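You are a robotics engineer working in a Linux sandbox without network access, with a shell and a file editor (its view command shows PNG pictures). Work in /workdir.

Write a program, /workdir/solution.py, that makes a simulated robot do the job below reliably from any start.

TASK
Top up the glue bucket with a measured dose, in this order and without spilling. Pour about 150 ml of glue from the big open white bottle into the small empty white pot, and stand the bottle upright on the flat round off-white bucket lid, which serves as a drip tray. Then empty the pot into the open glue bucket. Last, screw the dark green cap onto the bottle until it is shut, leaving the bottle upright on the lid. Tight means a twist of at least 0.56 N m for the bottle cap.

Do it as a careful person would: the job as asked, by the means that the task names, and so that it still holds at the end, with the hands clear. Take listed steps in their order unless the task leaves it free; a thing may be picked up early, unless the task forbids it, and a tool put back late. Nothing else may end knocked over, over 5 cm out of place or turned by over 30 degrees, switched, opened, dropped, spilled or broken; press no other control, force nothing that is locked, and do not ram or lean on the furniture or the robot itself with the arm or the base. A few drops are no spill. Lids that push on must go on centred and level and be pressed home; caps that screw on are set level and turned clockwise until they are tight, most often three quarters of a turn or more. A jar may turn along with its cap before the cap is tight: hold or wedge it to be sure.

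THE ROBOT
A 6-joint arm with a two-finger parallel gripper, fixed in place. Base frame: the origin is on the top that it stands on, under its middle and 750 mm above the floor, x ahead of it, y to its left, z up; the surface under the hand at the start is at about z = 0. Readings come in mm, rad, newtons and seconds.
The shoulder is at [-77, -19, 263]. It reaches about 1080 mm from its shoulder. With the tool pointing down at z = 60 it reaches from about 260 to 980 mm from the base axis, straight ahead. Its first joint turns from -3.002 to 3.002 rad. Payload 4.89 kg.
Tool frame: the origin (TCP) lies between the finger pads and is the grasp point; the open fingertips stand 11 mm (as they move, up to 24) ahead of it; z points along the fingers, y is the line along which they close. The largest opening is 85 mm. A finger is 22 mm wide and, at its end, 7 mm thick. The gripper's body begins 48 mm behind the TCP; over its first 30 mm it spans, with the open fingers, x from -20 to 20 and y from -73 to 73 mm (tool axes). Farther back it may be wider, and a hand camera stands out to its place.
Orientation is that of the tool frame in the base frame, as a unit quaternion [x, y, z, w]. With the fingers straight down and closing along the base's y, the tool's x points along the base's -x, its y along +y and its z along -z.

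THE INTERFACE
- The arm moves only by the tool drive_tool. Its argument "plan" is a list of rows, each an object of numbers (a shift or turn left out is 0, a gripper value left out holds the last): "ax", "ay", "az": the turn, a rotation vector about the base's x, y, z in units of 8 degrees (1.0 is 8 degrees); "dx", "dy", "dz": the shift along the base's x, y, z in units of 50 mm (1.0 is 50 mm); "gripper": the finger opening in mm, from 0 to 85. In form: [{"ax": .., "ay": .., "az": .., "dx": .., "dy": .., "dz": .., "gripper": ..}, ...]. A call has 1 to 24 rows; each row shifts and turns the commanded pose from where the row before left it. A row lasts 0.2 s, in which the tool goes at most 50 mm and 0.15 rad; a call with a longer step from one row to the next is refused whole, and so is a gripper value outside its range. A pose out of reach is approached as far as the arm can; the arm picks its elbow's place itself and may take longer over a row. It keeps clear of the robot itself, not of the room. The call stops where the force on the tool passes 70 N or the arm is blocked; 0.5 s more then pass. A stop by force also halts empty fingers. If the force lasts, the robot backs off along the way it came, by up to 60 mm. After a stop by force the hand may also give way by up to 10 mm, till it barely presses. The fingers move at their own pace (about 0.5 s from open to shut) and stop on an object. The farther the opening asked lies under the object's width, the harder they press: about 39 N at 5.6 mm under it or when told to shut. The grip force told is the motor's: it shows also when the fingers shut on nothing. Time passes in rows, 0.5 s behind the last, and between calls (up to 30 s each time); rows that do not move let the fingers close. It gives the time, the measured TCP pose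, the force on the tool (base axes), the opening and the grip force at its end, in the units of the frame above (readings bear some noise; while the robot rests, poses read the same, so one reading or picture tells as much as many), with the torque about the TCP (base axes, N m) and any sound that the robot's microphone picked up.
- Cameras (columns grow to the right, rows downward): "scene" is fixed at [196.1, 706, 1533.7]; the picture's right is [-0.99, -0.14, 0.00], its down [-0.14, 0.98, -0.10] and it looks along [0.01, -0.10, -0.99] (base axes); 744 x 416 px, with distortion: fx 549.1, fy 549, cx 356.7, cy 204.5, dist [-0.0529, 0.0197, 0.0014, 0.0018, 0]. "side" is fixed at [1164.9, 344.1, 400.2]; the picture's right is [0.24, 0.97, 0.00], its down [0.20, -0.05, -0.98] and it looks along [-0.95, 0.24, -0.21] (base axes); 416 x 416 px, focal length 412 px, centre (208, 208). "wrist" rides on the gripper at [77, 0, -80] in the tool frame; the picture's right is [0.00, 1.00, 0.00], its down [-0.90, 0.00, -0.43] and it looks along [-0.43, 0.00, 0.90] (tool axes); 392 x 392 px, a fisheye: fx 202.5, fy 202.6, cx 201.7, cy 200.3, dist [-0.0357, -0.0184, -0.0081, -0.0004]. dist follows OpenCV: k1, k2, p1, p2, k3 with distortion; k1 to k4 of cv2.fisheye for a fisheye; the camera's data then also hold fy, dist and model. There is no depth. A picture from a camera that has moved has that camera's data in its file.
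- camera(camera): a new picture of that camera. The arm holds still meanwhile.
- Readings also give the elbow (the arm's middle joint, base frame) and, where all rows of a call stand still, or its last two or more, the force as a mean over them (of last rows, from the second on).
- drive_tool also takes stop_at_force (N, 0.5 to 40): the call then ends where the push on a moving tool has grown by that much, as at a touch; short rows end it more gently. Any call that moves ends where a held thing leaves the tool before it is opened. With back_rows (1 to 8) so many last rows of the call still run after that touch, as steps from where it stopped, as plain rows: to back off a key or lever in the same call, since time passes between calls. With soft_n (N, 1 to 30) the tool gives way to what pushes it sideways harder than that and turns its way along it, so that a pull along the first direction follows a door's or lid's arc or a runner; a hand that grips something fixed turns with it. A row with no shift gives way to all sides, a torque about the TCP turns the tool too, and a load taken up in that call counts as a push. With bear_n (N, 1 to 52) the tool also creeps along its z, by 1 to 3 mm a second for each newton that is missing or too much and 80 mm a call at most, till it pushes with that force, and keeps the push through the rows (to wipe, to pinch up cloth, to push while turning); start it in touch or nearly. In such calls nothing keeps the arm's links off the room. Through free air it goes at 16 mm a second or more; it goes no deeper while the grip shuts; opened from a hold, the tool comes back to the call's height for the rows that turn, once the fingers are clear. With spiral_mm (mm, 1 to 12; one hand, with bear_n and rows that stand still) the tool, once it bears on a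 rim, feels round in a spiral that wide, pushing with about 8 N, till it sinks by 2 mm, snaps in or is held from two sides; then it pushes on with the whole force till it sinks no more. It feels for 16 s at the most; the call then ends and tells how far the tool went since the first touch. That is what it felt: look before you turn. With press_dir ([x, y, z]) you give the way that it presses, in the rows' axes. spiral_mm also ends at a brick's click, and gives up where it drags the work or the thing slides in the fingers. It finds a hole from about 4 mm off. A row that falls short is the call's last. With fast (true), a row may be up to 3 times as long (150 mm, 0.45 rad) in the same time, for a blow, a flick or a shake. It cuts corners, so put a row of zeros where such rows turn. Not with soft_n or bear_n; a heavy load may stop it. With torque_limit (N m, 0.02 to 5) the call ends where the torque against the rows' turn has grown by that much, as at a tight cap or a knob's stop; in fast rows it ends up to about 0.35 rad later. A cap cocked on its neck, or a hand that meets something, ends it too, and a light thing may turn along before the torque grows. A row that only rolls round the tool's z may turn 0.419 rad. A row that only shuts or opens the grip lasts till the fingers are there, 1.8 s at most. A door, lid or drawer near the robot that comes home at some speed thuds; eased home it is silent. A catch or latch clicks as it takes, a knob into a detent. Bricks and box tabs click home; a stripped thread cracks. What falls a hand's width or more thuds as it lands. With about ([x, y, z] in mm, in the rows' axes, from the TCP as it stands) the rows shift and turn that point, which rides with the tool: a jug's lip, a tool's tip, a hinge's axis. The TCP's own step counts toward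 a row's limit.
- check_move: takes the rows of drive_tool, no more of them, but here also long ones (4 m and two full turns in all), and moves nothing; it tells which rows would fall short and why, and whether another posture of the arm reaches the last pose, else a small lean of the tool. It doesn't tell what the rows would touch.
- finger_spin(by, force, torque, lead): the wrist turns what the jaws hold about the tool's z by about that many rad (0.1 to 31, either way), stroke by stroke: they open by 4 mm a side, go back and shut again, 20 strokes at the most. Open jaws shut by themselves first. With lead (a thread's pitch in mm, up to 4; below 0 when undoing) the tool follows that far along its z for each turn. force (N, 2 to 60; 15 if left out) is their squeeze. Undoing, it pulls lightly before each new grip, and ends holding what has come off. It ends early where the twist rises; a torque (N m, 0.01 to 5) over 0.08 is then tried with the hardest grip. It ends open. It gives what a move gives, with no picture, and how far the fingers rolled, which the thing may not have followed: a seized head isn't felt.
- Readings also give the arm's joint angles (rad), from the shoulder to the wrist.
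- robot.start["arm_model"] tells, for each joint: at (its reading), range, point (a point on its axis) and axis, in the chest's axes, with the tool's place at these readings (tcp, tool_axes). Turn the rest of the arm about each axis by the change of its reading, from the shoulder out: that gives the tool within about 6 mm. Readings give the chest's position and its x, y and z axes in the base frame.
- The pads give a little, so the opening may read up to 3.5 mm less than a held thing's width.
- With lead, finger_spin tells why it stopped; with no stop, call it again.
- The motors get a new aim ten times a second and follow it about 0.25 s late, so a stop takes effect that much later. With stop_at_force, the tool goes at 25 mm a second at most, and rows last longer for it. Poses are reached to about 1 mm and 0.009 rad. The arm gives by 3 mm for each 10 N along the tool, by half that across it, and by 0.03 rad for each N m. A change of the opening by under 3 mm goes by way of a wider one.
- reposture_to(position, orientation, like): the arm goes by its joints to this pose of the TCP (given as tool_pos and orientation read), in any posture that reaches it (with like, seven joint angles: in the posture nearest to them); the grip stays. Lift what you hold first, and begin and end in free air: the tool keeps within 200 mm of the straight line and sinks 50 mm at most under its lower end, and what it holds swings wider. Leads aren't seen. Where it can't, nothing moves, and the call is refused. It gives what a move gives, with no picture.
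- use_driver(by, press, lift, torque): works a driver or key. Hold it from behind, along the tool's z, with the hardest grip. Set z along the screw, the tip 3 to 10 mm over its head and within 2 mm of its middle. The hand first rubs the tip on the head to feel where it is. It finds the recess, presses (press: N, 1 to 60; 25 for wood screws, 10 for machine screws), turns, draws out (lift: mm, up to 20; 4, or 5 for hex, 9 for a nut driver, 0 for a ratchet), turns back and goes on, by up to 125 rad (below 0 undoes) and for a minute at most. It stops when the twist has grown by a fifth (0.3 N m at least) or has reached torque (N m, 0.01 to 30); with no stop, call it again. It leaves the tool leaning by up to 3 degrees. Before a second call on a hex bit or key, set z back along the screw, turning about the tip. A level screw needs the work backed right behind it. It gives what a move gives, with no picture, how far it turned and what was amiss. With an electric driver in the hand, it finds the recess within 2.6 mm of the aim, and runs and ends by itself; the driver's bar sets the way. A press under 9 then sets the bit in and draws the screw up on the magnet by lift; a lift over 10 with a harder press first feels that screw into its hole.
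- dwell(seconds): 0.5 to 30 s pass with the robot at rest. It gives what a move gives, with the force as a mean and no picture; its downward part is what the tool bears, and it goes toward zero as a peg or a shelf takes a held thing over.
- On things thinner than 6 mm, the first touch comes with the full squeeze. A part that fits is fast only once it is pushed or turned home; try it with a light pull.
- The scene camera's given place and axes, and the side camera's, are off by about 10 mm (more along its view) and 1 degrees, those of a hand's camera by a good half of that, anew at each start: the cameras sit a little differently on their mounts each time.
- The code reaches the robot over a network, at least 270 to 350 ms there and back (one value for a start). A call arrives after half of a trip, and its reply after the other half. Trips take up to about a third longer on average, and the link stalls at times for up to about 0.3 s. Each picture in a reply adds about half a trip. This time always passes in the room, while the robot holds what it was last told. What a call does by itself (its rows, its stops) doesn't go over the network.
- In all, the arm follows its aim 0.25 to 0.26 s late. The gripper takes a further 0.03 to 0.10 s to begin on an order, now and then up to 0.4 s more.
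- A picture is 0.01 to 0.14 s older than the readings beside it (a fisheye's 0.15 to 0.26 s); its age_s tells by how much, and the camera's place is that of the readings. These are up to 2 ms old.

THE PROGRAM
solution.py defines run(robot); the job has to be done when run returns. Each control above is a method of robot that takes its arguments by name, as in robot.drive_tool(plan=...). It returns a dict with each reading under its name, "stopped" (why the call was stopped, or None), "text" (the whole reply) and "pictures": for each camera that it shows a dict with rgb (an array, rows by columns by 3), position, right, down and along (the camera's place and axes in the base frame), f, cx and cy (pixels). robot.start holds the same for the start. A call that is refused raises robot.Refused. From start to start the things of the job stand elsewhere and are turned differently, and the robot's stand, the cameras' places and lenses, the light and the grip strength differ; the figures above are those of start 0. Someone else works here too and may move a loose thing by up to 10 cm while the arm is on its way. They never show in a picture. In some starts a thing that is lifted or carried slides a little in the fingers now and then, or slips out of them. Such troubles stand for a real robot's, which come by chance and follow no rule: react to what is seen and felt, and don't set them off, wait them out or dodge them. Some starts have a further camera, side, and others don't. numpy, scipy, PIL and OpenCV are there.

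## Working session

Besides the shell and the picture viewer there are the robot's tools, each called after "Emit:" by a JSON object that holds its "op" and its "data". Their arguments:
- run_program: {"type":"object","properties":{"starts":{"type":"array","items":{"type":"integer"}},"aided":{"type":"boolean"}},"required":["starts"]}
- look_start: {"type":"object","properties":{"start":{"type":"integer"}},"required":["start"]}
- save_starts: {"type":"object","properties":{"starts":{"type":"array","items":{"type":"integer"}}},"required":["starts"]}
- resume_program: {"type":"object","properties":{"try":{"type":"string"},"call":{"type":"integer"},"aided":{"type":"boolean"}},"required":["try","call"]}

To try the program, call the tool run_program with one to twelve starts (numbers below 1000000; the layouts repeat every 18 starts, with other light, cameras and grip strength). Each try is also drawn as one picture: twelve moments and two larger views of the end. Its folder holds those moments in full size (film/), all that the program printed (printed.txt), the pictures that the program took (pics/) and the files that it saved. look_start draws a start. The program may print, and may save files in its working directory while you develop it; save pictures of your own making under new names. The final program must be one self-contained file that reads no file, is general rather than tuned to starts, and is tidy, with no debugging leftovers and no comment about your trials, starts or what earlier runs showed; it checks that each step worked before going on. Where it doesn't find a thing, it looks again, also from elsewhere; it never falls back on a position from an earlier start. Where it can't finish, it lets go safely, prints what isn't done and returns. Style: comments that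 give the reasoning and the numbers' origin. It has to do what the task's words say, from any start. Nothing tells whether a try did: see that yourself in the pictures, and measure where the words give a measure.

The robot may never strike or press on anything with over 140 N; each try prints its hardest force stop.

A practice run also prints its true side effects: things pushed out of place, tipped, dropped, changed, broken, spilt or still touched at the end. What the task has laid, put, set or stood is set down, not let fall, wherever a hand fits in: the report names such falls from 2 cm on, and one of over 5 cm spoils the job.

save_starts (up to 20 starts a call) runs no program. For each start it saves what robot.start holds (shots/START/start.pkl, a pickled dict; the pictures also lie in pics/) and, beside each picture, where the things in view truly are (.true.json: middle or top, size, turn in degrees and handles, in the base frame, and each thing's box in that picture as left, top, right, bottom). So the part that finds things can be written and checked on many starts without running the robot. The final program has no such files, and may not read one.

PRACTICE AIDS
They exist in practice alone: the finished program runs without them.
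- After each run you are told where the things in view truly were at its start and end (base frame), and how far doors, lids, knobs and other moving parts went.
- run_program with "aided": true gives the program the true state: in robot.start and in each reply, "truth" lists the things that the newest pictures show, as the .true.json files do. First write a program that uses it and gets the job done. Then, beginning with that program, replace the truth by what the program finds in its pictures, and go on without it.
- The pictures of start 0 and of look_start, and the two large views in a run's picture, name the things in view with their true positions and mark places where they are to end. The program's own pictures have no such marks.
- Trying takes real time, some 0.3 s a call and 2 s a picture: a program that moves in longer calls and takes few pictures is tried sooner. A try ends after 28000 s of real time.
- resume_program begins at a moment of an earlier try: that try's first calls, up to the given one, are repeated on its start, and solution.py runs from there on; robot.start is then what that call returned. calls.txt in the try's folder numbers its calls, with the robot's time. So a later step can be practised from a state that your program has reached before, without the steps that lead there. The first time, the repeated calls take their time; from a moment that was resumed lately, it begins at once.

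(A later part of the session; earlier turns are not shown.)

```bash
cd /workdir/src; cat p3_world.py p4_arm.py
```

```text
# ------------------------------------------------------------------- world

CELL = 15.0
CLUTTER_TOP = 375.0  # the stacks of card are up to 360 mm high
FOAM_HEIGHT = 30.0
# Balls round the arm's links, in the order of forward().
LINK_RADII = np.array([60, 60, 65, 60, 45, 45, 45, 60, 60, 60.0])


def arm_balls(q, opening):
    """Middles (n, m, 3) and radii (m) of balls that cover the arm and the hand.
    The hand's follow the gripper's given sizes and the camera's place."""
    p, R, links = forward(q)
    hand = [(0, 0, -95, 44), (0, 0, -140, 44), (0, 0, -190, 46), (77, 0, -92, 30), (45, 0, -115, 28)]
    for side in (-1, 1):
        hand += [(0, side * (opening / 2 + 4), 12 - opening / 8, 12), (0, side * (opening / 2 + 14), -22, 17),
                 (0, side * (opening / 5 + 35), -58, 22)]
    hand = np.array(hand, float)
    middles = p[:, None] + hand[:, :3] @ np.swapaxes(R, 1, 2)
    return np.concatenate([links, middles], 1), np.append(LINK_RADII, hand[:, 3])


class World:
    """Where the job's things stand, and how high the clutter round them is."""

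    def __init__(self):
        self.places = {}
        self.mounts = np.zeros((2, 6))  # of the scene camera and of the wrist camera
        self.cells = grid(SHOULDER, 1150, CELL)
        self.levels = np.arange(CELL, CLUTTER_TOP + 1, CELL)
        self.votes = np.zeros((2, len(self.levels)) + self.cells.shape[:2])
        self.foam = []
        self.bench = None  # the edges of an area that is known to be bench
        self.set_heights(np.where(level_gap(self.cells, SHOULDER) > 200, CLUTTER_TOP, 0))

    def view(self, picture):
        return View(picture, self.mounts[int(picture.get("model") == "fisheye")])

    def others(self, thing):
        return [(other, place) for other, place in self.places.items() if other is not thing]

    def put(self, thing, foot):
        """Note that a thing stands under `foot`, on the bench or on the lid."""
        on_lid = level_gap(foot, self.places[LID]) < LID.radius
        self.places[thing] = foot * FLAT + on_lid * LID.height * UP

    def calibrate(self, sightings):
        """Find the cameras' mounts and the things' places that make all
        sightings (view, thing, ray) agree. Turned round on the wrist, a camera's
        error turns along, which tells it from an error of a place."""
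        things = list(dict.fromkeys(thing for _, thing, _ in sightings))
        spread = np.array([[12, 12, 25, 0.02, 0.02, 0.02], [5, 5, 5, 0.01, 0.01, 0.01]])  # as the maker says

        def misfit(x):
            self.mounts = x[:12].reshape(2, 6)
            self.places.update(zip(things, np.pad(x[12:].reshape(-1, 2), ((0, 0), (0, 1)))))
            errors = [(self.mounts / spread).ravel()]
            for view, thing, ray in sightings:
                view.correct(self.mounts[int(view.fisheye)])
                seen = view.on_level(ray, thing.rings[0][0])
                errors.append((seen - self.places[thing])[:2] / (0.25 * view.footprint(seen)))
            return np.concatenate(errors)

        guess = np.concatenate([self.mounts.ravel()] + [self.places[thing][:2] for thing in things])
        misfit(optimize.least_squares(misfit, guess, loss="soft_l1", x_scale="jac").x)

    def carve(self, view, q):
        """Let a view vote for each block of space on whether it is card, which
        is orange to brown. A block that shows anything else from some side is
        air, unless the arm or one of the things hides it there."""
        middles, radii = arm_balls(q[None], 85)
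        balls = list(zip(middles[0], radii + 15))[:len(LINK_RADII) if view.fisheye else None]
        for thing, place in self.places.items():
            balls += [(place + z * UP, thing.radius + 12) for z in np.arange(thing.height - 30, 20, -30)]
        depth = np.full(view.rgb.shape[:2], np.inf, np.float32)
        for middle, radius in sorted(balls, key=lambda ball: -norm(ball[0] - view.place)):
            if view.local(middle)[2] > radius:
                cv2.circle(depth, view.pixels(middle)[0].astype(int).tolist(), int(radius / view.footprint(middle)),
                           float(norm(middle - view.place)), -1)
        rgb = cv2.GaussianBlur(view.rgb, (0, 0), 1.0)
        red, blue = rgb[..., 0], rgb[..., 2]
        warmth, lit = (red - blue) / (red + blue + 10), red > 70
        card = warmth > np.median(warmth[lit]) + 0.17  # card is 0.25 to 0.5 over the bench, its tape 0.1
        look = np.float32(np.dstack([card, lit & ~ndimage.binary_dilation(card, iterations=3), depth]))
        for level, z in enumerate(self.levels):
            uv, seen = view.pixels(self.cells + z * UP)
            found = cv2.remap(look, uv, None, cv2.INTER_NEAREST)
            seen &= norm(self.cells + z * UP - view.place, axis=-1) < found[..., 2]
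            self.votes[:, level] += np.moveaxis(found[..., :2], -1, 0) * seen
        # The foam strip is told by being much whiter than the bench beside it.
        white, seen = view.whiteness(self.cells + FOAM_HEIGHT * UP)
        self.foam.append(np.where(seen, ndimage.white_tophat(white, 6), np.nan))

    def settle(self):
        """Turn the votes into heights."""
        card, air = self.votes
        solid = card >= 4 * air
        # Card doesn't float: nearly all blocks under a solid one are solid too.
        borne = np.cumsum(~solid, 0) <= self.levels[:, None, None] / CELL / 8
        heights = ((solid & borne & (card > 0)) * self.levels[:, None, None]).max(0)
        # Flat orange wrappers leave thin spikes: nothing under 45 mm wide is tall.
        heights = np.maximum(ndimage.grey_opening(heights, 3), np.minimum(heights, 10))
        foam = np.ma.masked_invalid(self.foam)
        foam = (foam.count(0) > 1) & (np.ma.median(foam, 0).filled(0) > 0.25)
        foam = ndimage.binary_opening(foam, np.ones((2, 2)))
        for thing, place in self.places.items():
            away = norm(self.cells - place, axis=-1) - thing.radius
            heights = np.where(away > 10, heights, 0)
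            foam &= away > 30
        heights = np.maximum(heights, FOAM_HEIGHT * foam)
        # The robot's own foot plate.
        on_plate = (abs(self.cells[..., 0]) < 150) & (abs(self.cells[..., 1]) < 175)
        self.set_heights(np.where(on_plate, 110, heights))
        # Bench and floor look alike, but between the things and the robot there is bench.
        self.bench = ConvexHull([(0, 0)] + [place[:2] for place in self.places.values()]).equations

    def off_bench(self, points):
        """How far points may lie beyond the bench's edge."""
        return np.maximum((points[:, :2] @ self.bench[:, :2].T + self.bench[:, 2]).max(1), 0)

    def set_heights(self, heights):
        self.heights = heights
        levels = np.arange(0, 600, CELL)[:, None, None]
        self.distances = ndimage.distance_transform_edt(levels >= np.where(heights > 20, heights + 1, 0), CELL)

    def cell_of(self, points):
        return np.moveaxis((points - self.cells[0, 0])[..., :2] / CELL, -1, 0)

    def ground(self, radius, thing=None):
        """A function that gives the height of the highest thing under a disc,
        leaving out `thing`."""
        disc = norm(grid((0, 0), radius, CELL), axis=-1) <= radius
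        heights = ndimage.grey_dilation(self.heights, footprint=disc)

        def height(points):
            under = ndimage.map_coordinates(heights, self.cell_of(points), order=0, mode="nearest")
            for other, place in self.others(thing):
                near = level_gap(points, place) < radius + other.radius
                under = np.maximum(under, near * (place[2] + other.height))
            return under

        return height

    def rooms(self, q, opening, thing=None):
        """For each posture, the least gap in mm between the arm and all but
        `thing`; far below zero if the arm can't take it."""
        possible = ((q > JOINT_LOW + 0.03) & (q < JOINT_HIGH - 0.03)).all(1)
        q = np.nan_to_num(q)
        middles, radii = arm_balls(q, opening)
        gaps = ndimage.map_coordinates(self.distances, [middles[..., 2] / CELL, *self.cell_of(middles)],
                                       order=1, mode="nearest") - CELL / 2
        for other, place in self.others(thing):
            beside = level_gap(middles, place) - other.radius
            above = middles[..., 2] - place[2] - other.height
            gaps = np.minimum(gaps, np.hypot(np.maximum(beside, 0), np.maximum(above, 0)))
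        gaps = np.where(middles[..., 2] > 60, gaps - radii, np.inf).min(1)  # fingertips may come down to the bench
        # A post stands behind the robot. By check_move, the elbow meets it when
        # the shoulder leans back farther than this, for these base angles.
        post = q[:, 1] - np.interp(q[:, 0], [0.4, 0.5, 0.6, 0.8, 1.0, 1.2, 1.35, 1.45],
                                   [-0.75, -0.48, -0.41, -0.32, -0.29, -0.32, -0.38, -0.75])
        # Joints race near the stretched elbow and the straight wrist, and the
        # folded elbow brings the hand near the robot. 100 mm to the rad rates
        # that like a gap.
        awkward = np.min([q[:, 2] - 0.1, 2.9 - q[:, 2], 1.3 - abs(q[:, 4] - np.pi / 2)], 0)
        return np.where(possible, np.min([gaps, UPPER_ARM * post, 100 * awkward], 0), -1000)

    def room(self, q, opening, thing=None):
        """The least room over a run of postures, which must not leap."""
        return -1000 if abs(np.diff(q, axis=0)).max(initial=0) > 1 else self.rooms(q, opening, thing).min()
# --------------------------------------------------------------------- arm

GIVE = np.array([0.15, 0.15, 0.3])  # mm for each N on a hand that points down


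class Trouble(Exception):
    """A step did not work; it may be tried again from a safe state."""


class Arm:
    """The robot's controls in terms of poses. Rows count from the commanded
    pose, which `aim` follows."""

    def __init__(self, robot):
        self.robot = robot
        self.read(robot.start)
        self.aim = self.pose

    def read(self, reply):
        self.pose = Pose(np.array(reply["tool_pos"], float), Rotation.from_quat(reply["orientation"]).as_matrix())
        self.q = np.array(reply["joint angles"])[MOVING]
        self.width = reply["grip_width"]
        self.force = np.array(reply.get("mean force", reply["force"]))
        self.torque = np.array(reply["ft_torque"])

    def attempt(self, poses, opening=None, **options):
        """One row for each pose. Gives why the arm stopped early, or None."""
        for first in range(0, len(poses), 24):
            rows = poses[first:first + 24]
            plan = []
            for a, b in zip([self.aim] + rows, rows):
                step = np.append(turn_between(a.R, b.R) / rad(8), (b.p - a.p) / 50)
                plan.append(dict(zip(("ax", "ay", "az", "dx", "dy", "dz"), step.round(6).tolist())))
            if opening is not None:
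                plan[0]["gripper"] = float(opening)
            try:
                reply = self.robot.drive_tool(plan=plan, **options)
            except self.robot.Refused as refusal:
                return "the move was refused: %s" % refusal
            self.read(reply)
            stopped, self.aim = reply["stopped"], rows[-1]
            if not stopped and (norm(self.pose.p - self.aim.p) > 15 + GIVE[2] * norm(self.force)
                                or norm(turn_between(self.pose.R, self.aim.R)) > 0.12):
                stopped = "the arm fell short"
            if stopped or "bear_n" in options:
                self.aim = self.pose
            if stopped:
                return stopped
        return None

    def follow(self, poses, opening=None, **options):
        stopped = self.attempt(poses, opening, **options)
        if stopped:
            raise Trouble(stopped)

    def go(self, pose, step=45.0):
        self.follow(line(self.aim, pose, step))

    def settle(self, pose, step=20.0):
        """Go to a pose, then take out the millimetre or two by which it is missed."""
        self.go(pose, step)
        self.aim = self.pose
        self.go(pose)

    def touch(self, pose, force, step=5.0):
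        """Go toward a pose until something pushes back. Tells whether it did."""
        stopped = self.attempt(line(self.aim, pose, step), stop_at_force=force)
        if stopped and "as much as was asked" not in stopped:
            raise Trouble(stopped)
        return bool(stopped)

    def grip(self, opening):
        self.attempt([self.aim], opening)

    def rest(self, seconds):
        self.read(self.robot.dwell(seconds=seconds))

    def picture(self, camera):
        return self.robot.camera(camera=camera)["pictures"][camera]


def joint_path(corners):
    """Joint angles along straight lines between corners, close enough for rows."""
    path = []
    for a, b in zip(corners, corners[1:]):
        if path and (a == b).all():
            continue
        count = 8
        for _ in range(3):
            q = np.linspace(a, b, count + 1)
            p, R, _ = forward(q)
            longest = max(norm(np.diff(p, axis=0), axis=1).max() / 45,
                          norm(turn_between(R[:-1], R[1:]), axis=1).max() / 0.135)
            count = max(int(np.ceil(count * longest)), 1)
        path.append(np.linspace(a, b, count + 1)[1:])
    return np.vstack(path)


def poses_of(path):
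    return [Pose(p, R) for p, R, _ in zip(*forward(path))]
```

```bash
cd /workdir/src; cat p5_plan.py p6_hand.py
```

```text
# ---------------------------------------------------------------- planning

MARGIN = 6.0  # least gap round the arm's balls, which are generous themselves
STAND_OFF = 110.0  # from so far back the wrist camera has a grip's place in its middle
LIFT = 19.0  # things are carried this low, so that one that slips out stays upright
HEADINGS = rad(np.arange(0, 360, 10.0))


class Grip(NamedTuple):
    """How a thing is held by a hand that points toward some heading."""
    thing: Thing
    lean: float  # of the fingers toward the heading
    bank: float  # of the hand about the heading
    left: float  # TCP from the thing's axis
    over: float  # TCP from the thing's foot
    opening: float  # on the way in and out
    width: float  # read when it is held
    girth: float  # radius to keep free round the thing while it is carried

    def pose(self, foot, toward):
        return Pose(foot + self.left * heading(toward + np.pi / 2) + self.over * UP,
                    turn(self.bank * heading(toward)) @ leaning(toward, self.lean))

    def stance(self, pose):
        """The reverse: the held thing's foot and the heading."""
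        plain = self.pose(np.zeros(3), 0.0)
        turned = pose.R @ plain.R.T
        return pose.p - turned @ plain.p, bearing(turned[:, 0])

    def room(self, world, poses):
        return world.room(solve(poses), self.width, self.thing)

    def room_to_take(self, world, foot, toward):
        pose = self.pose(foot, toward)
        return world.room(solve(line(pose.backed(STAND_OFF + 20), pose, 20)), self.opening, self.thing)


# The bottle is wider than the gripper opens, so it is held by its 22 mm long
# neck. Leaning 60 degrees, the pads' lower edge just clears the shoulder.
NECK_GRIP = Grip(BOTTLE, rad(60), 0.0, 0.0, 232.5, 85, 38, 62)
# So is the pot. Its wall, which slopes by 0.1 rad, is pinched at one side, where
# the inner finger stays out of the glue as it runs to the lip.
WALL_GRIPS = [Grip(POT, rad(45), -0.1 * side, 49.5 * side, 82, 36, 7, 67) for side in (1, -1)]
# Shut on the cap, the fingertips stand 22 mm ahead of the TCP, 2 mm over the bench.
CAP_GRIP = Grip(CAP, 0.0, 0.0, 0.0, 24, 70, 43.6, 60)

# A kilogram of glue would twist the bottle's neck out of the fingers, so it is
# tipped over the bucket's rim as a rest, with its foot 50 mm deep in the bucket.
REST = 87.0  # the rim's inner radius
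FOOT_IN_BUCKET = 140.0
POUR_REACH = 293.0  # bucket to pot: the mouth ends 275 mm out, and the stream falls a little ahead
STEEPEST = 94.0  # degrees
POT_TILT = 110.0  # degrees; the pot's lower wall then slopes down by 26


def bottle_over(bucket, toward):
    """The foot of the bottle as it hangs in the bucket's mouth, 20 mm clear of the rim."""
    return bucket + (REST - BOTTLE.radius - 20) * heading(toward) + FOOT_IN_BUCKET * UP


def bottle_tipped(bucket, toward, degrees):
    ahead = heading(toward)
    upright = NECK_GRIP.pose(bottle_over(bucket, toward) + 20 * ahead, toward)
    rim = bucket + REST * ahead + BUCKET.height * UP
    return [upright.turned(np.cross(UP, ahead) * rad(d), rim) for d in degrees]


def pot_over(bucket, toward):
    """The pot's foot before it is tipped: its far lip is 10 mm past the
    bucket's middle, and it is 31 mm over the rim, in case it slides."""
    return bucket + (10 - POT.radius) * heading(toward) + (BUCKET.height + 31) * UP


def pot_tipped(grip, bucket, toward, degrees):
    """The pot turns about its far lip, which sinks as the pot's foot rises."""
    foot = pot_over(bucket, toward)
    lip = foot + POT.radius * heading(toward) + POT.height * UP
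    return [grip.pose(foot, toward).turned(np.cross(UP, heading(toward)) * rad(d), lip)
            .shifted(-POT.height * (1 - max(np.cos(rad(d)), 0.1)) * UP) for d in degrees]


def plan_travel(world, start, goal):
    """Postures for the empty hand from one posture to another. The arm is
    raised at either end, so that the hand crosses over all that someone might
    move meanwhile, and farther where the way isn't free."""
    def raised(q):
        by = np.array([0, 0.1, 0.2, 0.3, 0.4, 0.55, 0.75, 1.0])
        shoulder = np.minimum(by, max(q[1] + 0.2, 0))  # farther back than -0.2 rad is the post
        options = q - np.outer(shoulder, [0, 1, -1, 0, 0, 0]) - np.outer(by, [0, 0, 1, 1, 0, 0])
        return list(enumerate(options[forward(options)[0][:, 2] > BOTTLE.height + 45]))

    need = min(MARGIN, world.room(start[None], 85) - 1)
    for (_, up), (_, down) in sorted(product(raised(start), raised(goal)), key=lambda pair: pair[0][0] + pair[1][0]):
        path = joint_path([start, up, down, goal])
        if world.room(path, 85) >= need:
            return path
    return None


def carrying_height(world, grip, girth, feet):
    """Over tall things, 12 mm more allow for a slide in the fingers."""
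    ground = world.ground(girth, grip.thing)(feet)
    return ground + LIFT + 12 * (ground > 50)


def plan_route(world, grip, start, goal):
    """The cheapest way to carry a thing from one stance (foot, heading) to
    another: short, roomy, and round what is in the way rather than over it.
    A heading of None is free. Gives the cost, the feet and the headings."""
    (first, first_toward), (last, last_toward) = start, goal
    along = bearing(last - first)
    steps = max(round(level_gap(first, last) / 30), 1)
    side = 8  # nodes, 30 mm apart, beside the straight way and beyond its ends
    lengthwise = np.concatenate([np.arange(-side, 0) * 30.0, np.linspace(0, level_gap(first, last), steps + 1),
                                 level_gap(first, last) + np.arange(1, side + 1) * 30.0])
    a, b, towards = np.meshgrid(lengthwise, np.arange(-side, side + 1) * 30.0,
                                HEADINGS + (last_toward or 0), indexing="ij")
    nodes, towards = np.arange(a.size).reshape(a.shape), towards.ravel()
    feet = first * FLAT + np.outer(a, heading(along)) + np.outer(b, heading(along + np.pi / 2))
    feet[:, 2] = carrying_height(world, grip, grip.girth + 10, feet)
    q = solve(grip.pose(feet, towards))
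    rooms = world.rooms(q, grip.width, grip.thing)
    toll = feet[:, 2] / LIFT + (25 / np.maximum(rooms, MARGIN)) ** 2 + world.off_bench(feet) / 30
    toll[rooms <= MARGIN] = np.inf

    def ends(candidates, foot, toward):
        """Cost of beginning or ending with each heading."""
        if toward is not None:
            return np.where(abs(wrap(towards[candidates] - toward)) < rad(5.01), 1.0, np.inf)
        room = np.array([grip.room_to_take(world, foot, t) for t in towards[candidates]])
        return np.where(room > MARGIN, 6000 / np.maximum(room, MARGIN), np.inf)

    firsts, lasts = nodes[side, side], nodes[side + steps, side]
    source = nodes.size
    edges = [(np.full(len(firsts), source), firsts, ends(firsts, first, first_toward))]
    for step in product((-1, 0, 1), repeat=3):
        if step > (0, 0, 0):  # each pair of neighbours once; only the headings wrap round
            one, other = nodes[1:-1, 1:-1].ravel(), np.roll(nodes, step, (0, 1, 2))[1:-1, 1:-1].ravel()
            swing = abs(q[one] - q[other]).max(1)
            cost = (np.hypot(level_gap(feet[one], feet[other]), 80 * swing)) * (toll[one] + toll[other]) / 2
            edges.append((one, other, np.where(swing < 0.8, cost, np.inf)))
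    one, other, cost = (np.concatenate(part) for part in zip(*edges))
    use = np.isfinite(cost)
    graph = sparse.csr_matrix((cost[use], (one[use], other[use])), shape=(source + 1, source + 1))
    costs, before = dijkstra(graph, directed=False, indices=source, return_predecessors=True)
    costs = costs[lasts] + ends(lasts, last, last_toward)
    way = [lasts[costs.argmin()]]
    if np.isinf(costs.min()):
        return np.inf, None, None
    while before[way[0]] != source:
        way.insert(0, before[way[0]])
    return costs.min(), feet[way] * FLAT, np.unwrap(towards[way])


def along_route(world, grip, start, feet, towards):
    """Poses from a stance along a route, with its corners rounded. The thing
    rises before a step and sinks after it."""
    track = np.column_stack([feet, towards])
    track[1:-1] = (track[:-2] + 2 * track[1:-1] + track[2:]) / 4
    track[0] = *(start[0] * FLAT), start[1]
    feet, towards = track[:, :3], track[:, 3]
    heights = carrying_height(world, grip, grip.girth, feet)
    poses = [grip.pose(*start)]
    for k in range(1, len(track)):
        level = max(heights[k - 1], heights[k]) * UP
        for pose in (grip.pose(feet[k - 1] + level, towards[k - 1]), grip.pose(feet[k] + level, towards[k])):
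            if norm(pose.p - poses[-1].p) > 0.01 or norm(pose.R - poses[-1].R) > 0.001:
                poses += line(poses[-1], pose, 31, 0.1)
    return poses[1:]


def pour_room(world, toward):
    """How much room there is for pouring from the bucket's rim toward a heading."""
    bucket = world.places[BUCKET]
    under = bucket + np.linspace(0, POUR_REACH, 12)[:, None] * heading(toward)
    if (ndimage.map_coordinates(world.heights, world.cell_of(under), order=0) > FOOT_IN_BUCKET).any():
        return -1000
    above = NECK_GRIP.pose(bottle_over(bucket, toward) + 80 * UP, toward)
    return NECK_GRIP.room(world, [above] + bottle_tipped(bucket, toward, np.linspace(0, STEEPEST, 24)))


def plan_pour(world):
    """The pot's place for the pour: on bare bench, where the arm has most room."""
    towards = rad(np.arange(0, 360, 3.0))
    spots = world.places[BUCKET] + POUR_REACH * heading(towards)
    tight, wide = (world.ground(POT.radius + gap, POT)(spots) for gap in (13, 35))
    near_lid = level_gap(spots, world.places[LID]) < LID.radius + POT.radius + 10
    options = []
    for k in np.flatnonzero((tight <= 10) & ~near_lid):  # 10 mm: flat wrappers, bearable but not liked
        room = pour_room(world, towards[k])
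        if room >= MARGIN:
            options.append((min(room, 40) - 1.5 * tight[k] - 0.5 * min(wide[k], 16), k))
    if not options:
        raise Trouble("no free place for the pot beside the bucket")
    return spots[max(options)[1]]


def plan_emptying(world):
    """The roomiest few grips and stances for tipping the pot into the bucket."""
    bucket = world.places[BUCKET]
    clutter = world.ground(POT.radius + 20, POT)
    options = []
    for grip, toward in product(WALL_GRIPS, HEADINGS):
        foot = pot_over(bucket, toward)
        room = grip.room(world, pot_tipped(grip, bucket, toward, np.linspace(0, POT_TILT, 20)))
        if room >= MARGIN and clutter(foot[None])[0] <= foot[2] - 20:
            options.append((room, grip, (foot, toward)))
    options.sort(key=lambda option: -option[0])
    return [option[1:] for option in options[:8] if option[0] >= min(0.6 * options[0][0], 25)]
# ---------------------------------------------------- looking and handling

class Worker:
    """Finding, taking, carrying and setting down."""

    def __init__(self, robot):
        self.arm = Arm(robot)
        self.world = World()
        self.first_scene = (robot.start["pictures"]["scene"], self.arm.q)
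        self.held = None  # the Grip in use
        self.trail = []  # the poses through which the held thing has come

    def look(self, camera="wrist"):
        return self.world.view(self.arm.picture(camera))

    def travel(self, pose, opening=85):
        self.travel_to(solve([pose])[0], opening)

    def travel_to(self, q, opening=85):
        path = None if np.isnan(q).any() else plan_travel(self.world, self.arm.q, q)
        if path is None:
            raise Trouble("no free way for the hand")
        self.arm.aim = self.arm.pose
        self.arm.follow(poses_of(path), opening)

    def glide(self, pose):
        """A short move, with or without a thing, that may roll the hand far."""
        q = solve([self.arm.aim, pose])
        path = None if np.isnan(q).any() else joint_path(q)
        if path is None or self.world.room(path, self.arm.width, CAP) < 0:
            raise Trouble("no room to turn the hand")
        (self.carry if self.held else self.arm.follow)(poses_of(path))

    def survey(self):
        """Find the five things, calibrate the cameras and map the clutter."""
        scene = self.world.view(self.first_scene[0])
        hint = search([scene], LID, SHOULDER * FLAT, 1100, 3.5)[0]
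        # From 540 mm up, four quarter turns of the hand show all within 500 mm.
        for swing in (0, 0.5, -0.5, 1.1, -1.1):
            toward = np.clip(wrap(bearing(hint - SHOULDER) + swing), -1.4, 2.9)
            spot = SHOULDER * FLAT + 600 * heading(toward)
            q = solve([Pose(spot + 540 * UP, leaning(toward))])[0]
            shots = []
            for q[5] in np.array([-3, -1, 1, 3]) * np.pi / 4 * (1 if self.arm.q[5] < 0 else -1):
                self.travel_to(q)
                shots.append((self.look(), self.arm.q))
            sightings = self.find_all([view for view, _ in shots], scene, spot)
            if sightings:
                break
        else:
            raise Trouble("the things of the job are not all to be seen")
        shots += [(scene, self.first_scene[1]), (self.look("scene"), self.arm.q)]
        # Two more views from over the bucket show the room round it.
        for pose in self.over(BUCKET, 290):
            self.travel(pose)
            shots.append((self.look(), self.arm.q))
            sightings += self.sightings([shots[-1][0]], THINGS)
        self.world.calibrate(sightings)
        for view, q in shots:
            self.world.carve(self.world.view(view.picture), q)
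        self.world.settle()

    def find_all(self, views, scene, spot):
        """Each thing found improves the calibration, which sharpens the search
        for the next. Gives the sightings, or None if a thing is missing."""
        world = self.world
        world.places.clear()
        sightings = []
        for thing in THINGS:
            if sightings:
                world.places[thing], _ = search(views, thing, spot, 560, 3.5, world.others(thing))
            else:  # the views don't agree well enough yet to be laid over each other
                world.places[thing] = np.median([search([v], thing, spot, 450, 4)[0] for v in views], 0)
            seen = self.sightings(views + [scene], [thing])
            if len(seen) < 2:
                print("Looking for the %s from elsewhere." % thing.name)
                world.places.clear()
                return None
            sightings += seen
            world.calibrate(sightings)
            for view in views:
                view.correct(world.mounts[1])
        return sightings

    def sightings(self, views, things):
        found = []
        for view, thing in product(views, things):
            place, score = search([view], thing, self.world.places[thing], 25 if view.fisheye else 50, 2.5)
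            fit = fit_ring(view, thing, place)
            if score > 0.35 and fit.share > 0.6:
                found.append((view, thing, view.local(fit.place + thing.rings[0][0] * UP)))
        return found

    def over(self, thing, height):
        """Two poses over a thing, with the camera on opposite sides of it."""
        out = (self.world.places[thing] - SHOULDER) * FLAT
        z = self.world.places[thing][2] + thing.height + height
        # Any nearer, the elbow meets the post; any farther, it is stretched.
        radius = np.clip(norm(out), 430, np.interp(z, [90, 240, 330, 400, 550], [905, 880, 850, 815, 700]))
        place = SHOULDER * FLAT + radius * out / norm(out) + z * UP
        towards = bearing(out) + np.array([1, -1]) * np.pi / 2
        poses = [Pose(place - 35 * heading(toward), leaning(toward)) for toward in towards]
        return sorted(poses, key=lambda pose: abs(solve([pose])[0, 5] - self.arm.q[5]))

    def spot(self, thing, view, reach=130, share=0.45):
        """Where a view shows at least a share of a thing's outline near its last place, or None."""
        place, score = search([view], thing, self.world.places[thing], reach, 2.5, self.world.others(thing))
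        fit = fit_ring(view, thing, place)
        return fit.place if score > 0.3 and fit.share > share else None

    def seek(self, thing):
        """Find a thing that isn't to be seen from where the hand is."""
        print("Looking for the %s from elsewhere." % thing.name)
        for height, reach in ((200, 150), (290, 300)):
            for pose in self.over(thing, height):
                self.travel(pose)
                for camera in ("wrist", "scene"):
                    place = self.spot(thing, self.look(camera), reach, 0.6)
                    if place is not None:
                        return place
        raise Trouble("the %s isn't to be seen standing anywhere near" % thing.name)

    def locate(self, thing):
        """Look where a thing stands now."""
        place = self.spot(thing, self.look())
        self.world.put(thing, self.seek(thing) if place is None else place)
        return self.world.places[thing]

    def measure(self, thing):
        """Place a thing that the hand is over to a millimetre: what is left of
        the camera's error cancels between views from opposite sides."""
        places = []
        for pose in self.over(thing, 55):
            self.glide(pose)
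            places.append(self.spot(thing, self.look(), share=0.6))
            if places[-1] is None:
                raise Trouble("the %s isn't to be seen under the hand" % thing.name)
        self.world.places[thing] = np.mean(places, 0)
        return self.world.places[thing]

    def review(self, things):
        """Check on things from where the hand is. One that is hidden counts as
        unmoved; one that has been moved calls for a new plan."""
        views = [self.look(), self.look("scene")]
        moved = []
        for thing in things:
            places = [place for view in views if (place := self.spot(thing, view, share=0.65)) is not None]
            if places and level_gap(np.array(places), self.world.places[thing]).min() > 9:
                self.world.put(thing, places[0])
                moved.append(thing.name)
        return moved

    def expect(self, things):
        moved = self.review(things)
        if moved:
            raise Trouble("the %s has been moved" % " and the ".join(moved))

    def take(self, options):
        """Grasp a thing for the cheapest of the options (grip, goal stance).
        Gives that goal and the poses that lead to it."""
        world, thing = self.world, options[0][0].thing
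        foot = world.places[thing]
        plans = [(*plan_route(world, grip, (foot, None), goal), grip, goal) for grip, goal in options]
        for _, feet, towards, grip, goal in sorted(plans, key=lambda plan: plan[0]):
            if feet is not None and grip.room(world, along_route(world, grip, (foot, towards[0]), feet, towards)) > 2:
                self.approach(grip, towards[0])
                self.grasp(grip, towards[0])
                return goal, along_route(world, grip, self.stance(), feet, towards)
        raise Trouble("no way to take and carry the %s" % thing.name)

    def approach(self, grip, toward):
        """Bring the open fingers near a thing, looking twice on the way."""
        world, thing = self.world, grip.thing
        foot = world.places[thing]
        stand_off = grip.pose(foot, toward).backed(STAND_OFF)
        self.travel(stand_off, grip.opening)
        self.expect([other for other, _ in world.others(thing)])
        for _ in range(2):
            place = self.spot(thing, self.look())
            if place is None or level_gap(place, foot) > 15:
                self.arm.go(stand_off)
                world.put(thing, self.seek(thing) if place is None else place)
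                raise Trouble("the %s isn't where it was" % thing.name)
            world.put(thing, place)
            self.arm.settle(grip.pose(place, toward).backed(55))

    def grasp(self, grip, toward):
        arm, name = self.arm, grip.thing.name
        pose = grip.pose(self.world.places[grip.thing], toward)
        self.held, self.trail = grip, []
        if arm.touch(pose, 6, 15):
            raise Trouble("the fingers met something on their way to the %s" % name)
        arm.settle(pose)
        arm.grip(0)
        if not self.holding():
            raise Trouble("the fingers have not got the %s" % name)
        self.trail = [pose]

    def holding(self):
        return self.held is not None and abs(self.arm.width - self.held.width) < 4

    def stance(self):
        return self.held.stance(self.arm.aim)

    def carry(self, poses):
        """Move the held thing through poses, and note how far it came."""
        try:
            self.arm.follow(poses)
        finally:
            if poses:
                gaps = [norm(pose.p - self.arm.aim.p) + 100 * norm(pose.R - self.arm.aim.R) for pose in poses]
                self.trail += poses[:np.argmin(gaps) + 1]
        if not self.holding():
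            raise Trouble("the %s has slipped" % self.held.thing.name)

    def back_out(self, whole=False):
        """Take the held thing back along its trail till it is low over bench or
        lid, or the whole way."""
        poses = []
        while len(self.trail) > 1:
            poses += line(poses[-1] if poses else self.arm.aim, self.trail.pop(), 31, 0.1)
            if not whole and self.held.stance(poses[-1])[0][2] < LIFT + 11:
                break
        self.arm.follow(poses)

    def set_down(self):
        """Lower the held thing till it stands, and let go of it."""
        arm = self.arm
        foot, _ = self.stance()
        if not arm.touch(arm.aim.shifted(-(foot[2] + 8) * UP), 4, 3):
            raise Trouble("the %s met no ground" % self.held.thing.name)
        arm.go(arm.aim.shifted(-1.5 * UP))  # the rest of its weight, at 0.3 mm for each N
        self.release()

    def release(self):
        arm, grip = self.arm, self.held
        self.world.put(grip.thing, self.stance()[0])
        self.held = None
        arm.grip(grip.opening)
        arm.go(arm.aim.backed(STAND_OFF), 25)

    def let_go(self):
        """After trouble: set down what is held, if need be where it was taken
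        from, and draw the hand back."""
        for whole in (False, True, True):
            try:
                if self.held and self.trail and self.arm.width > self.held.width / 2:
                    self.back_out(whole)
                    self.set_down()
                elif self.held:
                    self.release()
            except Trouble as trouble:
                print("Trouble in letting go: %s." % trouble)
```

```bash
cd /workdir/src; cat p7_job.py xd.py tl.py tw.py x7.py; ls ../runs | tail -20; ls ../shots | head -50
```

```text
# --------------------------------------------------------------------- job

DOSE = 150.0  # ml
NEWTONS_PER_ML = 0.01354  # sodium silicate glue, by the label: 1.38 g/ml
# A brisk tip, held for 1.8 s, lets out 0.52 of the glue that stands over the
# mouth's lower edge. That is 43 ml for each degree beyond the brink.
BRINK = 84.9  # degrees, for the bottle as it is filled
ML_PER_DEGREE = 43.0
SHARE_PER_TIP = 0.52
EMPTY_POT = 0.3  # N

CAP_SEATED = 10.0  # mm that the cap sinks over the mouth till its thread takes
CAP_SHUT = 13.0  # and till it is shut
TIGHT = 0.56  # N m
# There is no second hand to hold the bottle, so it is wedged against the lid:
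# its foot bears 0.0085 N m for each N on it. Its own 9 N and a push just under
# the robot's stop at 70 N make that 0.64 N m.
WEDGE = 66.0
TIP_OPENING, TIP_REACH = 24.0, 23.5  # the fingertips then stand near the cap's edge, so far ahead of the TCP


class Job(Worker):
    """The steps of the job. Each can be begun again after trouble."""

    def __init__(self, robot):
        super().__init__(robot)
        self.full_weight = None
        self.poured = 0.0
        self.brink = BRINK
        self.emptied = False
        self.cap_shut = False

    def weigh(self, seconds):
        """The force reading's grain of 0.5 N averages out to 0.05 N in 12 s."""
        self.arm.rest(seconds)
        return -self.arm.force[2]

    def pour_heading(self):
        """The heading from the bucket to the pot, if the pot stands right for the pour."""
        reach = self.world.places[POT] - self.world.places[BUCKET]
        if abs(norm(reach) - POUR_REACH) < 14 and pour_room(self.world, bearing(reach)) > MARGIN - 3:
            return bearing(reach)
        return None

    def fetch_pot(self):
        if self.pour_heading() is None:
            spot = plan_pour(self.world)
            self.carry(self.take([(grip, (spot, None)) for grip in WALL_GRIPS])[1])
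            self.set_down()
            self.locate(POT)

    def fill_pot(self):
        if self.poured > DOSE - 7:
            return
        self.fetch_pot()
        toward, bucket = self.pour_heading(), self.world.places[BUCKET]
        if toward is None:
            raise Trouble("the pot doesn't stand where the stream will fall")
        (foot, _), poses = self.take([(NECK_GRIP, (bottle_over(bucket, toward), toward))])
        low = max(next(k for k, pose in enumerate(poses) if NECK_GRIP.stance(pose)[0][2] > 60) - 1, 1)
        self.carry(poses[:low])
        self.expect([BUCKET, POT])
        self.carry(poses[low:])
        hanging = NECK_GRIP.pose(foot, toward)
        if self.arm.touch(hanging, 6, 15):
            raise Trouble("the bottle met the bucket")
        self.arm.settle(hanging)
        self.dose(bucket, toward, hanging)

    def dose(self, bucket, toward, hanging):
        """Pour in short tips, and weigh the hanging bottle between them."""
        if self.full_weight is None:
            self.full_weight = self.weigh(16)
        for _ in range(8):
            self.check_aim(bucket + POUR_REACH * heading(toward))
            wanted = min(DOSE + 5 - self.poured, 100)
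            peak = min(self.brink + (self.poured + wanted / SHARE_PER_TIP) / ML_PER_DEGREE, STEEPEST)
            self.tip_bottle(bucket, toward, peak)
            self.arm.go(hanging, 7)
            self.arm.rest(1)
            before, self.poured = self.poured, (self.full_weight - self.weigh(12)) / NEWTONS_PER_ML
            if self.poured > DOSE - 7:
                print("Poured %.0f ml." % self.poured)
                return
            if self.poured - before > 10:
                self.brink = peak - (before + (self.poured - before) / SHARE_PER_TIP) / ML_PER_DEGREE
            else:
                self.brink += 0.7
        raise Trouble("only %.0f ml have come out" % self.poured)

    def check_aim(self, target):
        """No tip without the bottle in hand and the pot in sight under the stream."""
        place = self.spot(POT, self.look())
        if place is None:
            place = self.spot(POT, self.look("scene"), share=0.6)
        if place is not None:
            self.world.put(POT, place)
        if place is None or level_gap(place, target) > 20:
            raise Trouble("the pot isn't where the stream will fall")
        if not self.holding():
            raise Trouble("the bottle has slipped")

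    def tip_bottle(self, bucket, toward, peak):
        """Up to the peak, hold and back out of the flow in one call, so that the
        network's delays don't change the dose."""
        arm = self.arm
        arm.go(bottle_tipped(bucket, toward, [0])[0], 7)
        try:
            arm.follow(bottle_tipped(bucket, toward, np.linspace(0, 45, 13)[1:]))
            arm.follow(bottle_tipped(bucket, toward, [*np.linspace(45, peak, 13)[1:], *[peak] * 9,
                                                      *(peak - 3.7 * np.arange(1, 4))]))
        finally:
            if arm.width > NECK_GRIP.width / 2:
                tilt = np.degrees(norm(turn_between(leaning(toward, NECK_GRIP.lean), arm.aim.R)))
                arm.follow(bottle_tipped(bucket, toward, np.linspace(tilt, 0, int(tilt / 3.7) + 2)[1:]))

    def on_lid(self):
        return level_gap(self.world.places[BOTTLE], self.world.places[LID]) < 40

    def place_on_lid(self):
        """The lid's middle, or a little nearer if the hand can't reach over that."""
        out = self.world.places[LID] - SHOULDER * FLAT
        return self.world.places[LID] - np.clip(norm(out) - 855, 0, 28) * out / norm(out) + LID.height * UP

    def stand_bottle(self):
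        if self.held:
            self.back_out()
        elif self.on_lid():
            return
        else:
            self.carry(self.take([(NECK_GRIP, (self.place_on_lid(), None))])[1])
        for _ in range(3):
            self.review([LID])
            if level_gap(self.stance()[0], self.place_on_lid()) < 5:
                break
            _, feet, towards = plan_route(self.world, NECK_GRIP, self.stance(), (self.place_on_lid(), None))
            if feet is None:
                raise Trouble("no way to the lid with this grip")
            self.carry(along_route(self.world, NECK_GRIP, self.stance(), feet, towards))
        self.set_down()
        self.locate(BOTTLE)
        self.review([LID])
        if not self.on_lid():
            raise Trouble("the bottle doesn't stand in the lid's middle")

    def empty_pot(self):
        if self.emptied:
            return
        bucket = self.world.places[BUCKET]
        options = plan_emptying(self.world)
        if not options:
            raise Trouble("no room to tip the pot over the bucket")
        (foot, toward), poses = self.take(options)
        grip = self.held
        self.carry(poses[:1])
        self.expect([BUCKET])
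        self.carry(poses[1:])
        self.arm.settle(grip.pose(foot, toward))
        self.carry(pot_tipped(grip, bucket, toward, np.linspace(0, POT_TILT, 25)[1:]))
        for _ in range(8):
            if self.weigh(5) < EMPTY_POT + 0.15:
                break
        else:
            raise Trouble("the pot doesn't run empty")
        self.arm.rest(5)  # the last drops
        self.emptied = True
        self.back_out(whole=True)
        self.set_down()
        self.locate(POT)

    def close_bottle(self):
        if self.world.places[CAP][2] < BOTTLE.height / 2:
            self.stand_bottle()
            self.put_cap_on()
            self.screw_cap()
        elif not self.cap_shut:
            self.take_cap_again()
            self.screw_cap()
        self.tighten_cap()

    def wound_back(self, foot):
        """The cap's grip with the wrist at -2.7 rad, which leaves it 5.4 rad to turn."""
        return CAP_GRIP.pose(foot, solve([CAP_GRIP.pose(foot, 0.0)])[0, 0] - 0.44)

    def put_cap_on(self):
        arm = self.arm
        views = self.over(BOTTLE, 55)
        first_view = max(views, key=lambda pose: solve([pose])[0, 5])
        self.carry(self.take([(CAP_GRIP, CAP_GRIP.stance(first_view))])[1])
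        mouth = self.measure(BOTTLE) + BOTTLE.height * UP
        if not self.on_lid():
            raise Trouble("the bottle has been moved off the lid")
        pose = self.wound_back(mouth)
        self.glide(pose.shifted(31 * UP))
        arm.settle(pose.shifted(6 * UP))
        if not arm.touch(pose.shifted(-(CAP_SHUT + 4) * UP), 3, 2):
            raise Trouble("the cap met no neck")

    def take_cap_again(self):
        arm = self.arm
        self.travel(self.over(CAP, 55)[0], CAP_GRIP.opening)
        pose = self.wound_back(self.measure(CAP))
        self.glide(pose.shifted(40 * UP))
        self.held, self.trail = CAP_GRIP, []
        arm.settle(pose)
        arm.grip(0)

    def screw_cap(self):
        """Turn till the bottle turns along, which it does only with a shut cap."""
        arm = self.arm
        self.trail = []  # from here on, the cap stays on the neck
        try:
            for k in range(16):
                if arm.q[5] > 2.2:
                    arm.grip(CAP_GRIP.opening)
                    arm.follow([arm.aim.rolled(-0.4 * row) for row in range(1, 11)])
                    arm.grip(0)
                if not self.holding():
                    raise Trouble("the cap has slipped")
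                # A light push lets a cap that sits on the rim find the neck.
                arm.follow([arm.aim.rolled(0.26 * row) for row in (1, 2, 3)], bear_n=8 if k < 2 else 20)
                if k > 2 and arm.torque[2] > 0.19:
                    self.cap_shut = True
                    return
            raise Trouble("the cap doesn't shut")
        finally:
            foot = self.world.places[BOTTLE][2] + BOTTLE.height - CAP_SHUT
            self.world.places[CAP], self.held = self.stance()[0] * FLAT + foot * UP, None
            arm.grip(CAP_GRIP.opening)
            arm.go(arm.aim.backed(50), 25)

    def tighten_cap(self):
        """The cap would slide through the fingers under the wedging push, so the
        fingertips push and turn on its top."""
        arm = self.arm
        pose = Pose(self.measure(CAP) + (CAP.height + TIP_REACH) * UP, arm.aim.R)
        arm.grip(TIP_OPENING)
        try:
            arm.settle(pose.shifted(14 * UP))
            if not arm.touch(pose.shifted(-6 * UP), 3, 2):
                raise Trouble("the fingertips met no cap")
            if arm.pose.p[2] > pose.p[2] + 2.5:
                self.cap_shut = False
                raise Trouble("the cap stands too high")
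            twists = []
            while len(twists) < 12 and (len(twists) < 4 or np.mean(twists[-2:]) > np.mean(twists[-4:-2]) + 0.02):
                for _ in range(8):
                    self.push(WEDGE)
                    if arm.force[2] > WEDGE - 3:
                        break
                arm.follow(line(arm.aim, arm.aim.rolled(0.09), angle=0.03) + [arm.aim.rolled(0.09)] * 2)
                twists.append(arm.torque[2])
        finally:
            arm.attempt(line(arm.aim, Pose(pose.p + 10 * UP, arm.aim.R), 5))
            arm.go(Pose(pose.p + 40 * UP, arm.aim.R), 20)
        twist = np.convolve(twists, [0.5, 0.5]).max()
        if twist < TIGHT + 0.02:
            raise Trouble("the cap took only %.2f N m" % twist)
        print("Tightened the cap with %.2f N m." % twist)

    def push(self, force):
        """Bend the arm nearer to a straight push down. A side force would tilt
        the bottle's foot and loosen its hold."""
        arm = self.arm
        aim = arm.aim.shifted(np.clip((arm.force - force * UP) * GIVE, -6, 6))
        arm.follow(line(arm.aim, aim, 3) + [aim] * 3)


def run(robot):
    job = Job(robot)
    steps = [("find the things", job.survey),
             ("pour 150 ml into the pot", job.fill_pot),
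             ("stand the bottle on the lid", job.stand_bottle),
             ("empty the pot into the bucket", job.empty_pot),
             ("screw the cap on tight", job.close_bottle)]
    for number, (what, step) in enumerate(steps):
        for _ in range(7):
            try:
                step()
                break
            except Trouble as trouble:
                print("Trouble while trying to %s: %s." % (what, trouble))
                job.let_go()
        else:
            print("Not done: %s." % "; ".join(what for what, _ in steps[number:]))
            return
    job.arm.attempt(line(job.arm.aim, job.arm.aim.backed(60)), 85)
    print("Done.")
# debugging overlay
import sys as _sys
_T = {'t': 0.0, 'truth': {}}
_NM = {'glue bucket': 'bucket', 'bucket lid': 'lid', 'glue pot': 'pot', 'glue refill bottle': 'bottle'}
def _caller():
    f = _sys._getframe(2); out = []
    while f and len(out) < 3:
        if f.f_code.co_name not in ('follow', 'attempt', '<listcomp>', 'run', '<module>', 'w'): out.append(f.f_code.co_name)
        if f.f_code.co_name == 'run': break
        f = f.f_back
    return '<'.join(out)
def _note(r):
    _T['t'] = r.get('time', _T['t'])
    if r.get('truth') and r.get('pictures'):
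        _T['truth'] = {_NM.get(x['name'], 'cap' if x['name'].endswith('cap') else x['name'][:10]): x for x in r['truth']}
def _tr(n):
    x = _T['truth'].get(n)
    return '' if x is None else 'T%s y%s t%s' % (x['centre'], x.get('yaw'), x.get('tilt'))
_read = Arm.read
def read(self, r): _note(r); _read(self, r)
Arm.read = read
def picture(self, camera):
    r = self.robot.camera(camera=camera); _note(r); return r['pictures'][camera]
Arm.picture = picture
_att = Arm.attempt
def attempt(self, poses, opening=None, **o):
    s = _att(self, poses, opening, **o)
    log('%.0f' % _T['t'], _caller(), len(poses), o or '', 'p', self.pose.p.round(1), 'F', self.force.round(1), 'T', self.torque, 'w', self.width, 'q6 %.2f' % self.q[5], ('STOP ' + s[:90]) if s else '')
    return s
Arm.attempt = attempt
_rest = Arm.rest
def rest(self, t):
    _rest(self, t); log('%.0f' % _T['t'], 'rest', t, self.force, self.torque, self.width)
Arm.rest = rest
_fit = fit_ring
def fit_ring(view, thing, place):
    _T['fit'] = _fit(view, thing, place); return _T['fit']
_spot = Worker.spot
def spot(self, thing, view, *a, **k):
    p = _spot(self, thing, view, *a, **k); f = _T['fit']
    if f.share > 0.3: log('     spot', thing.name, 'fish' if view.fisheye else 'scene', f.place.round(1), 'd', (f.place - self.world.places[thing])[:2].round(1), 'sh %.2f r %.1f' % (f.share, f.radius), 'ok' if p is not None else 'no', _tr(thing.name))
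    return p
Worker.spot = spot
_tip = Job.tip_bottle
def tip_bottle(self, bucket, toward, peak):
    log('TIP peak %.2f brink %.2f poured %.1f' % (peak, self.brink, self.poured)); _tip(self, bucket, toward, peak)
Job.tip_bottle = tip_bottle
_lg = Worker.let_go
def let_go(self):
    self.look(); log('   truth', {n: _tr(n) for n in _T['truth'] if n in ('pot', 'bottle', 'cap', 'lid', 'bucket')}); self.look('scene'); log('   truth', {n: _tr(n) for n in _T['truth'] if n in ('pot', 'bottle', 'cap', 'lid', 'bucket')}); _lg(self)
Worker.let_go = let_go
exec(open('head.py').read()+open('p1_geom.py').read()+open('p2_see.py').read())
import pickle,json,glob,time
from PIL import Image
NM={'bucket':'glue bucket','lid':'bucket lid','pot':'glue pot','bottle':'glue refill bottle'}
def load(s):
    st=pickle.load(open(f'../shots/{s}/start.pkl','rb'))
    T={}
    for f in glob.glob(f'../shots/{s}/pics/*.true.json'):
        for t in json.load(open(f))['things']: T[t['name']]=np.array(t['centre'])*FLAT
    return st,T
def loadpic(f):
    d=json.load(open(f[:-4]+'.json')); d['rgb']=np.array(Image.open(f).convert('RGB')); return d
exec(open('tl.py').read()+open('p3_world.py').read()+open('p4_arm.py').read()+open('p5_plan.py').read())
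np.set_printoptions(linewidth=220,suppress=True)
def world(s):
    src={1:1,16:16}.get(s,2)
    pl,h=pickle.load(open(f'../runs/029_start{src}/world.pkl','rb')); st,T=load(s)
    w=World(); old=dict(pl); sh=T['glue bucket']-old['bucket']
    h=np.where(h==110,0,h); h=ndimage.shift(h,sh[:2]/CELL,order=0)
    h=np.where((abs(w.cells[...,0])<150)&(abs(w.cells[...,1])<175),110,h)
    w.set_heights(h)
    for t in THINGS: w.places[t]=T[NM[t.name]].copy() if t.name in NM else old['cap']+np.round(sh/50)*50
    w.bench=ConvexHull([(0,0)]+[p[:2] for p in w.places.values()]).equations
    return w
def run(robot):
    job = Job(robot); arm, world = job.arm, job.world
    def tr(n):
        r = robot.camera(camera='wrist'); x = [x for x in r['truth'] if x['name'].endswith(n)]
        if not x:
            r = robot.camera(camera='scene'); x = [x for x in r['truth'] if x['name'].endswith(n)]
        return (np.array(x[0]['centre']), x[0]['tilt']) if x else (None, None)
    def trav(pose, op=85):
        arm.aim = arm.pose; arm.follow(poses_of(joint_path([arm.q, solve([pose])[0]])), op)
    home = np.array([-50., 720, 0]); far = np.array([-50., 560, 0])
    trav(Pose(home + 400 * UP, leaning(0.3)))
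    c, t = tr('cap')
    for op in (41.5, 0) * 7:
        if c is None or c[2] < 0 or 20 < t < 160: print('lost', c, t); break
        foot = c * FLAT; pose = CAP_GRIP.pose(foot, 0.3)
        arm.go(Pose(arm.aim.p * FLAT + max(arm.aim.p[2], 100) * UP, arm.aim.R)); arm.follow(line(arm.aim, pose.shifted(60 * UP)), 70); arm.settle(pose); arm.grip(op)
        print('== grip', op, arm.width, 't', t)
        up = pose.shifted(19 * UP); a = CAP_GRIP.pose(far + 19 * UP, 1.2); b = a.shifted(250 * UP); h = CAP_GRIP.pose(home + 19 * UP, 0.3)
        for tag, poses in (('low', [up] + line(up, a, 31, 0.1)), ('up', line(a, b, 31)), ('down', line(b, a, 31)), ('back', line(a, h, 31, 0.1))):
            s = arm.attempt(poses); c, t = tr('cap')
            print('  ', tag, None if c is None else ((c - arm.pose.p) @ arm.pose.R).round(0), t, arm.width, s and (s[:20], arm.pose.p))
            if s or c is None or norm(c - arm.pose.p) > 30: break
        else:
            arm.touch(arm.aim.shifted(-24 * UP), 4, 3)
        arm.grip(70); arm.go(arm.aim.shifted(80 * UP)); c, t = tr('cap')
030_start0
030_start16
031_start16
032_start16
033_start16
034_start16
035_start0
035_start1
035_start5
035_start7
036_start2
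036_start5
037_start2
037_start20
038_start2
038_start20
039_start20
039_start38
040_start2
040_start20
0
1
10
11
12
13
14
15
16
17
2
3
4
5
6
7
8
9
```

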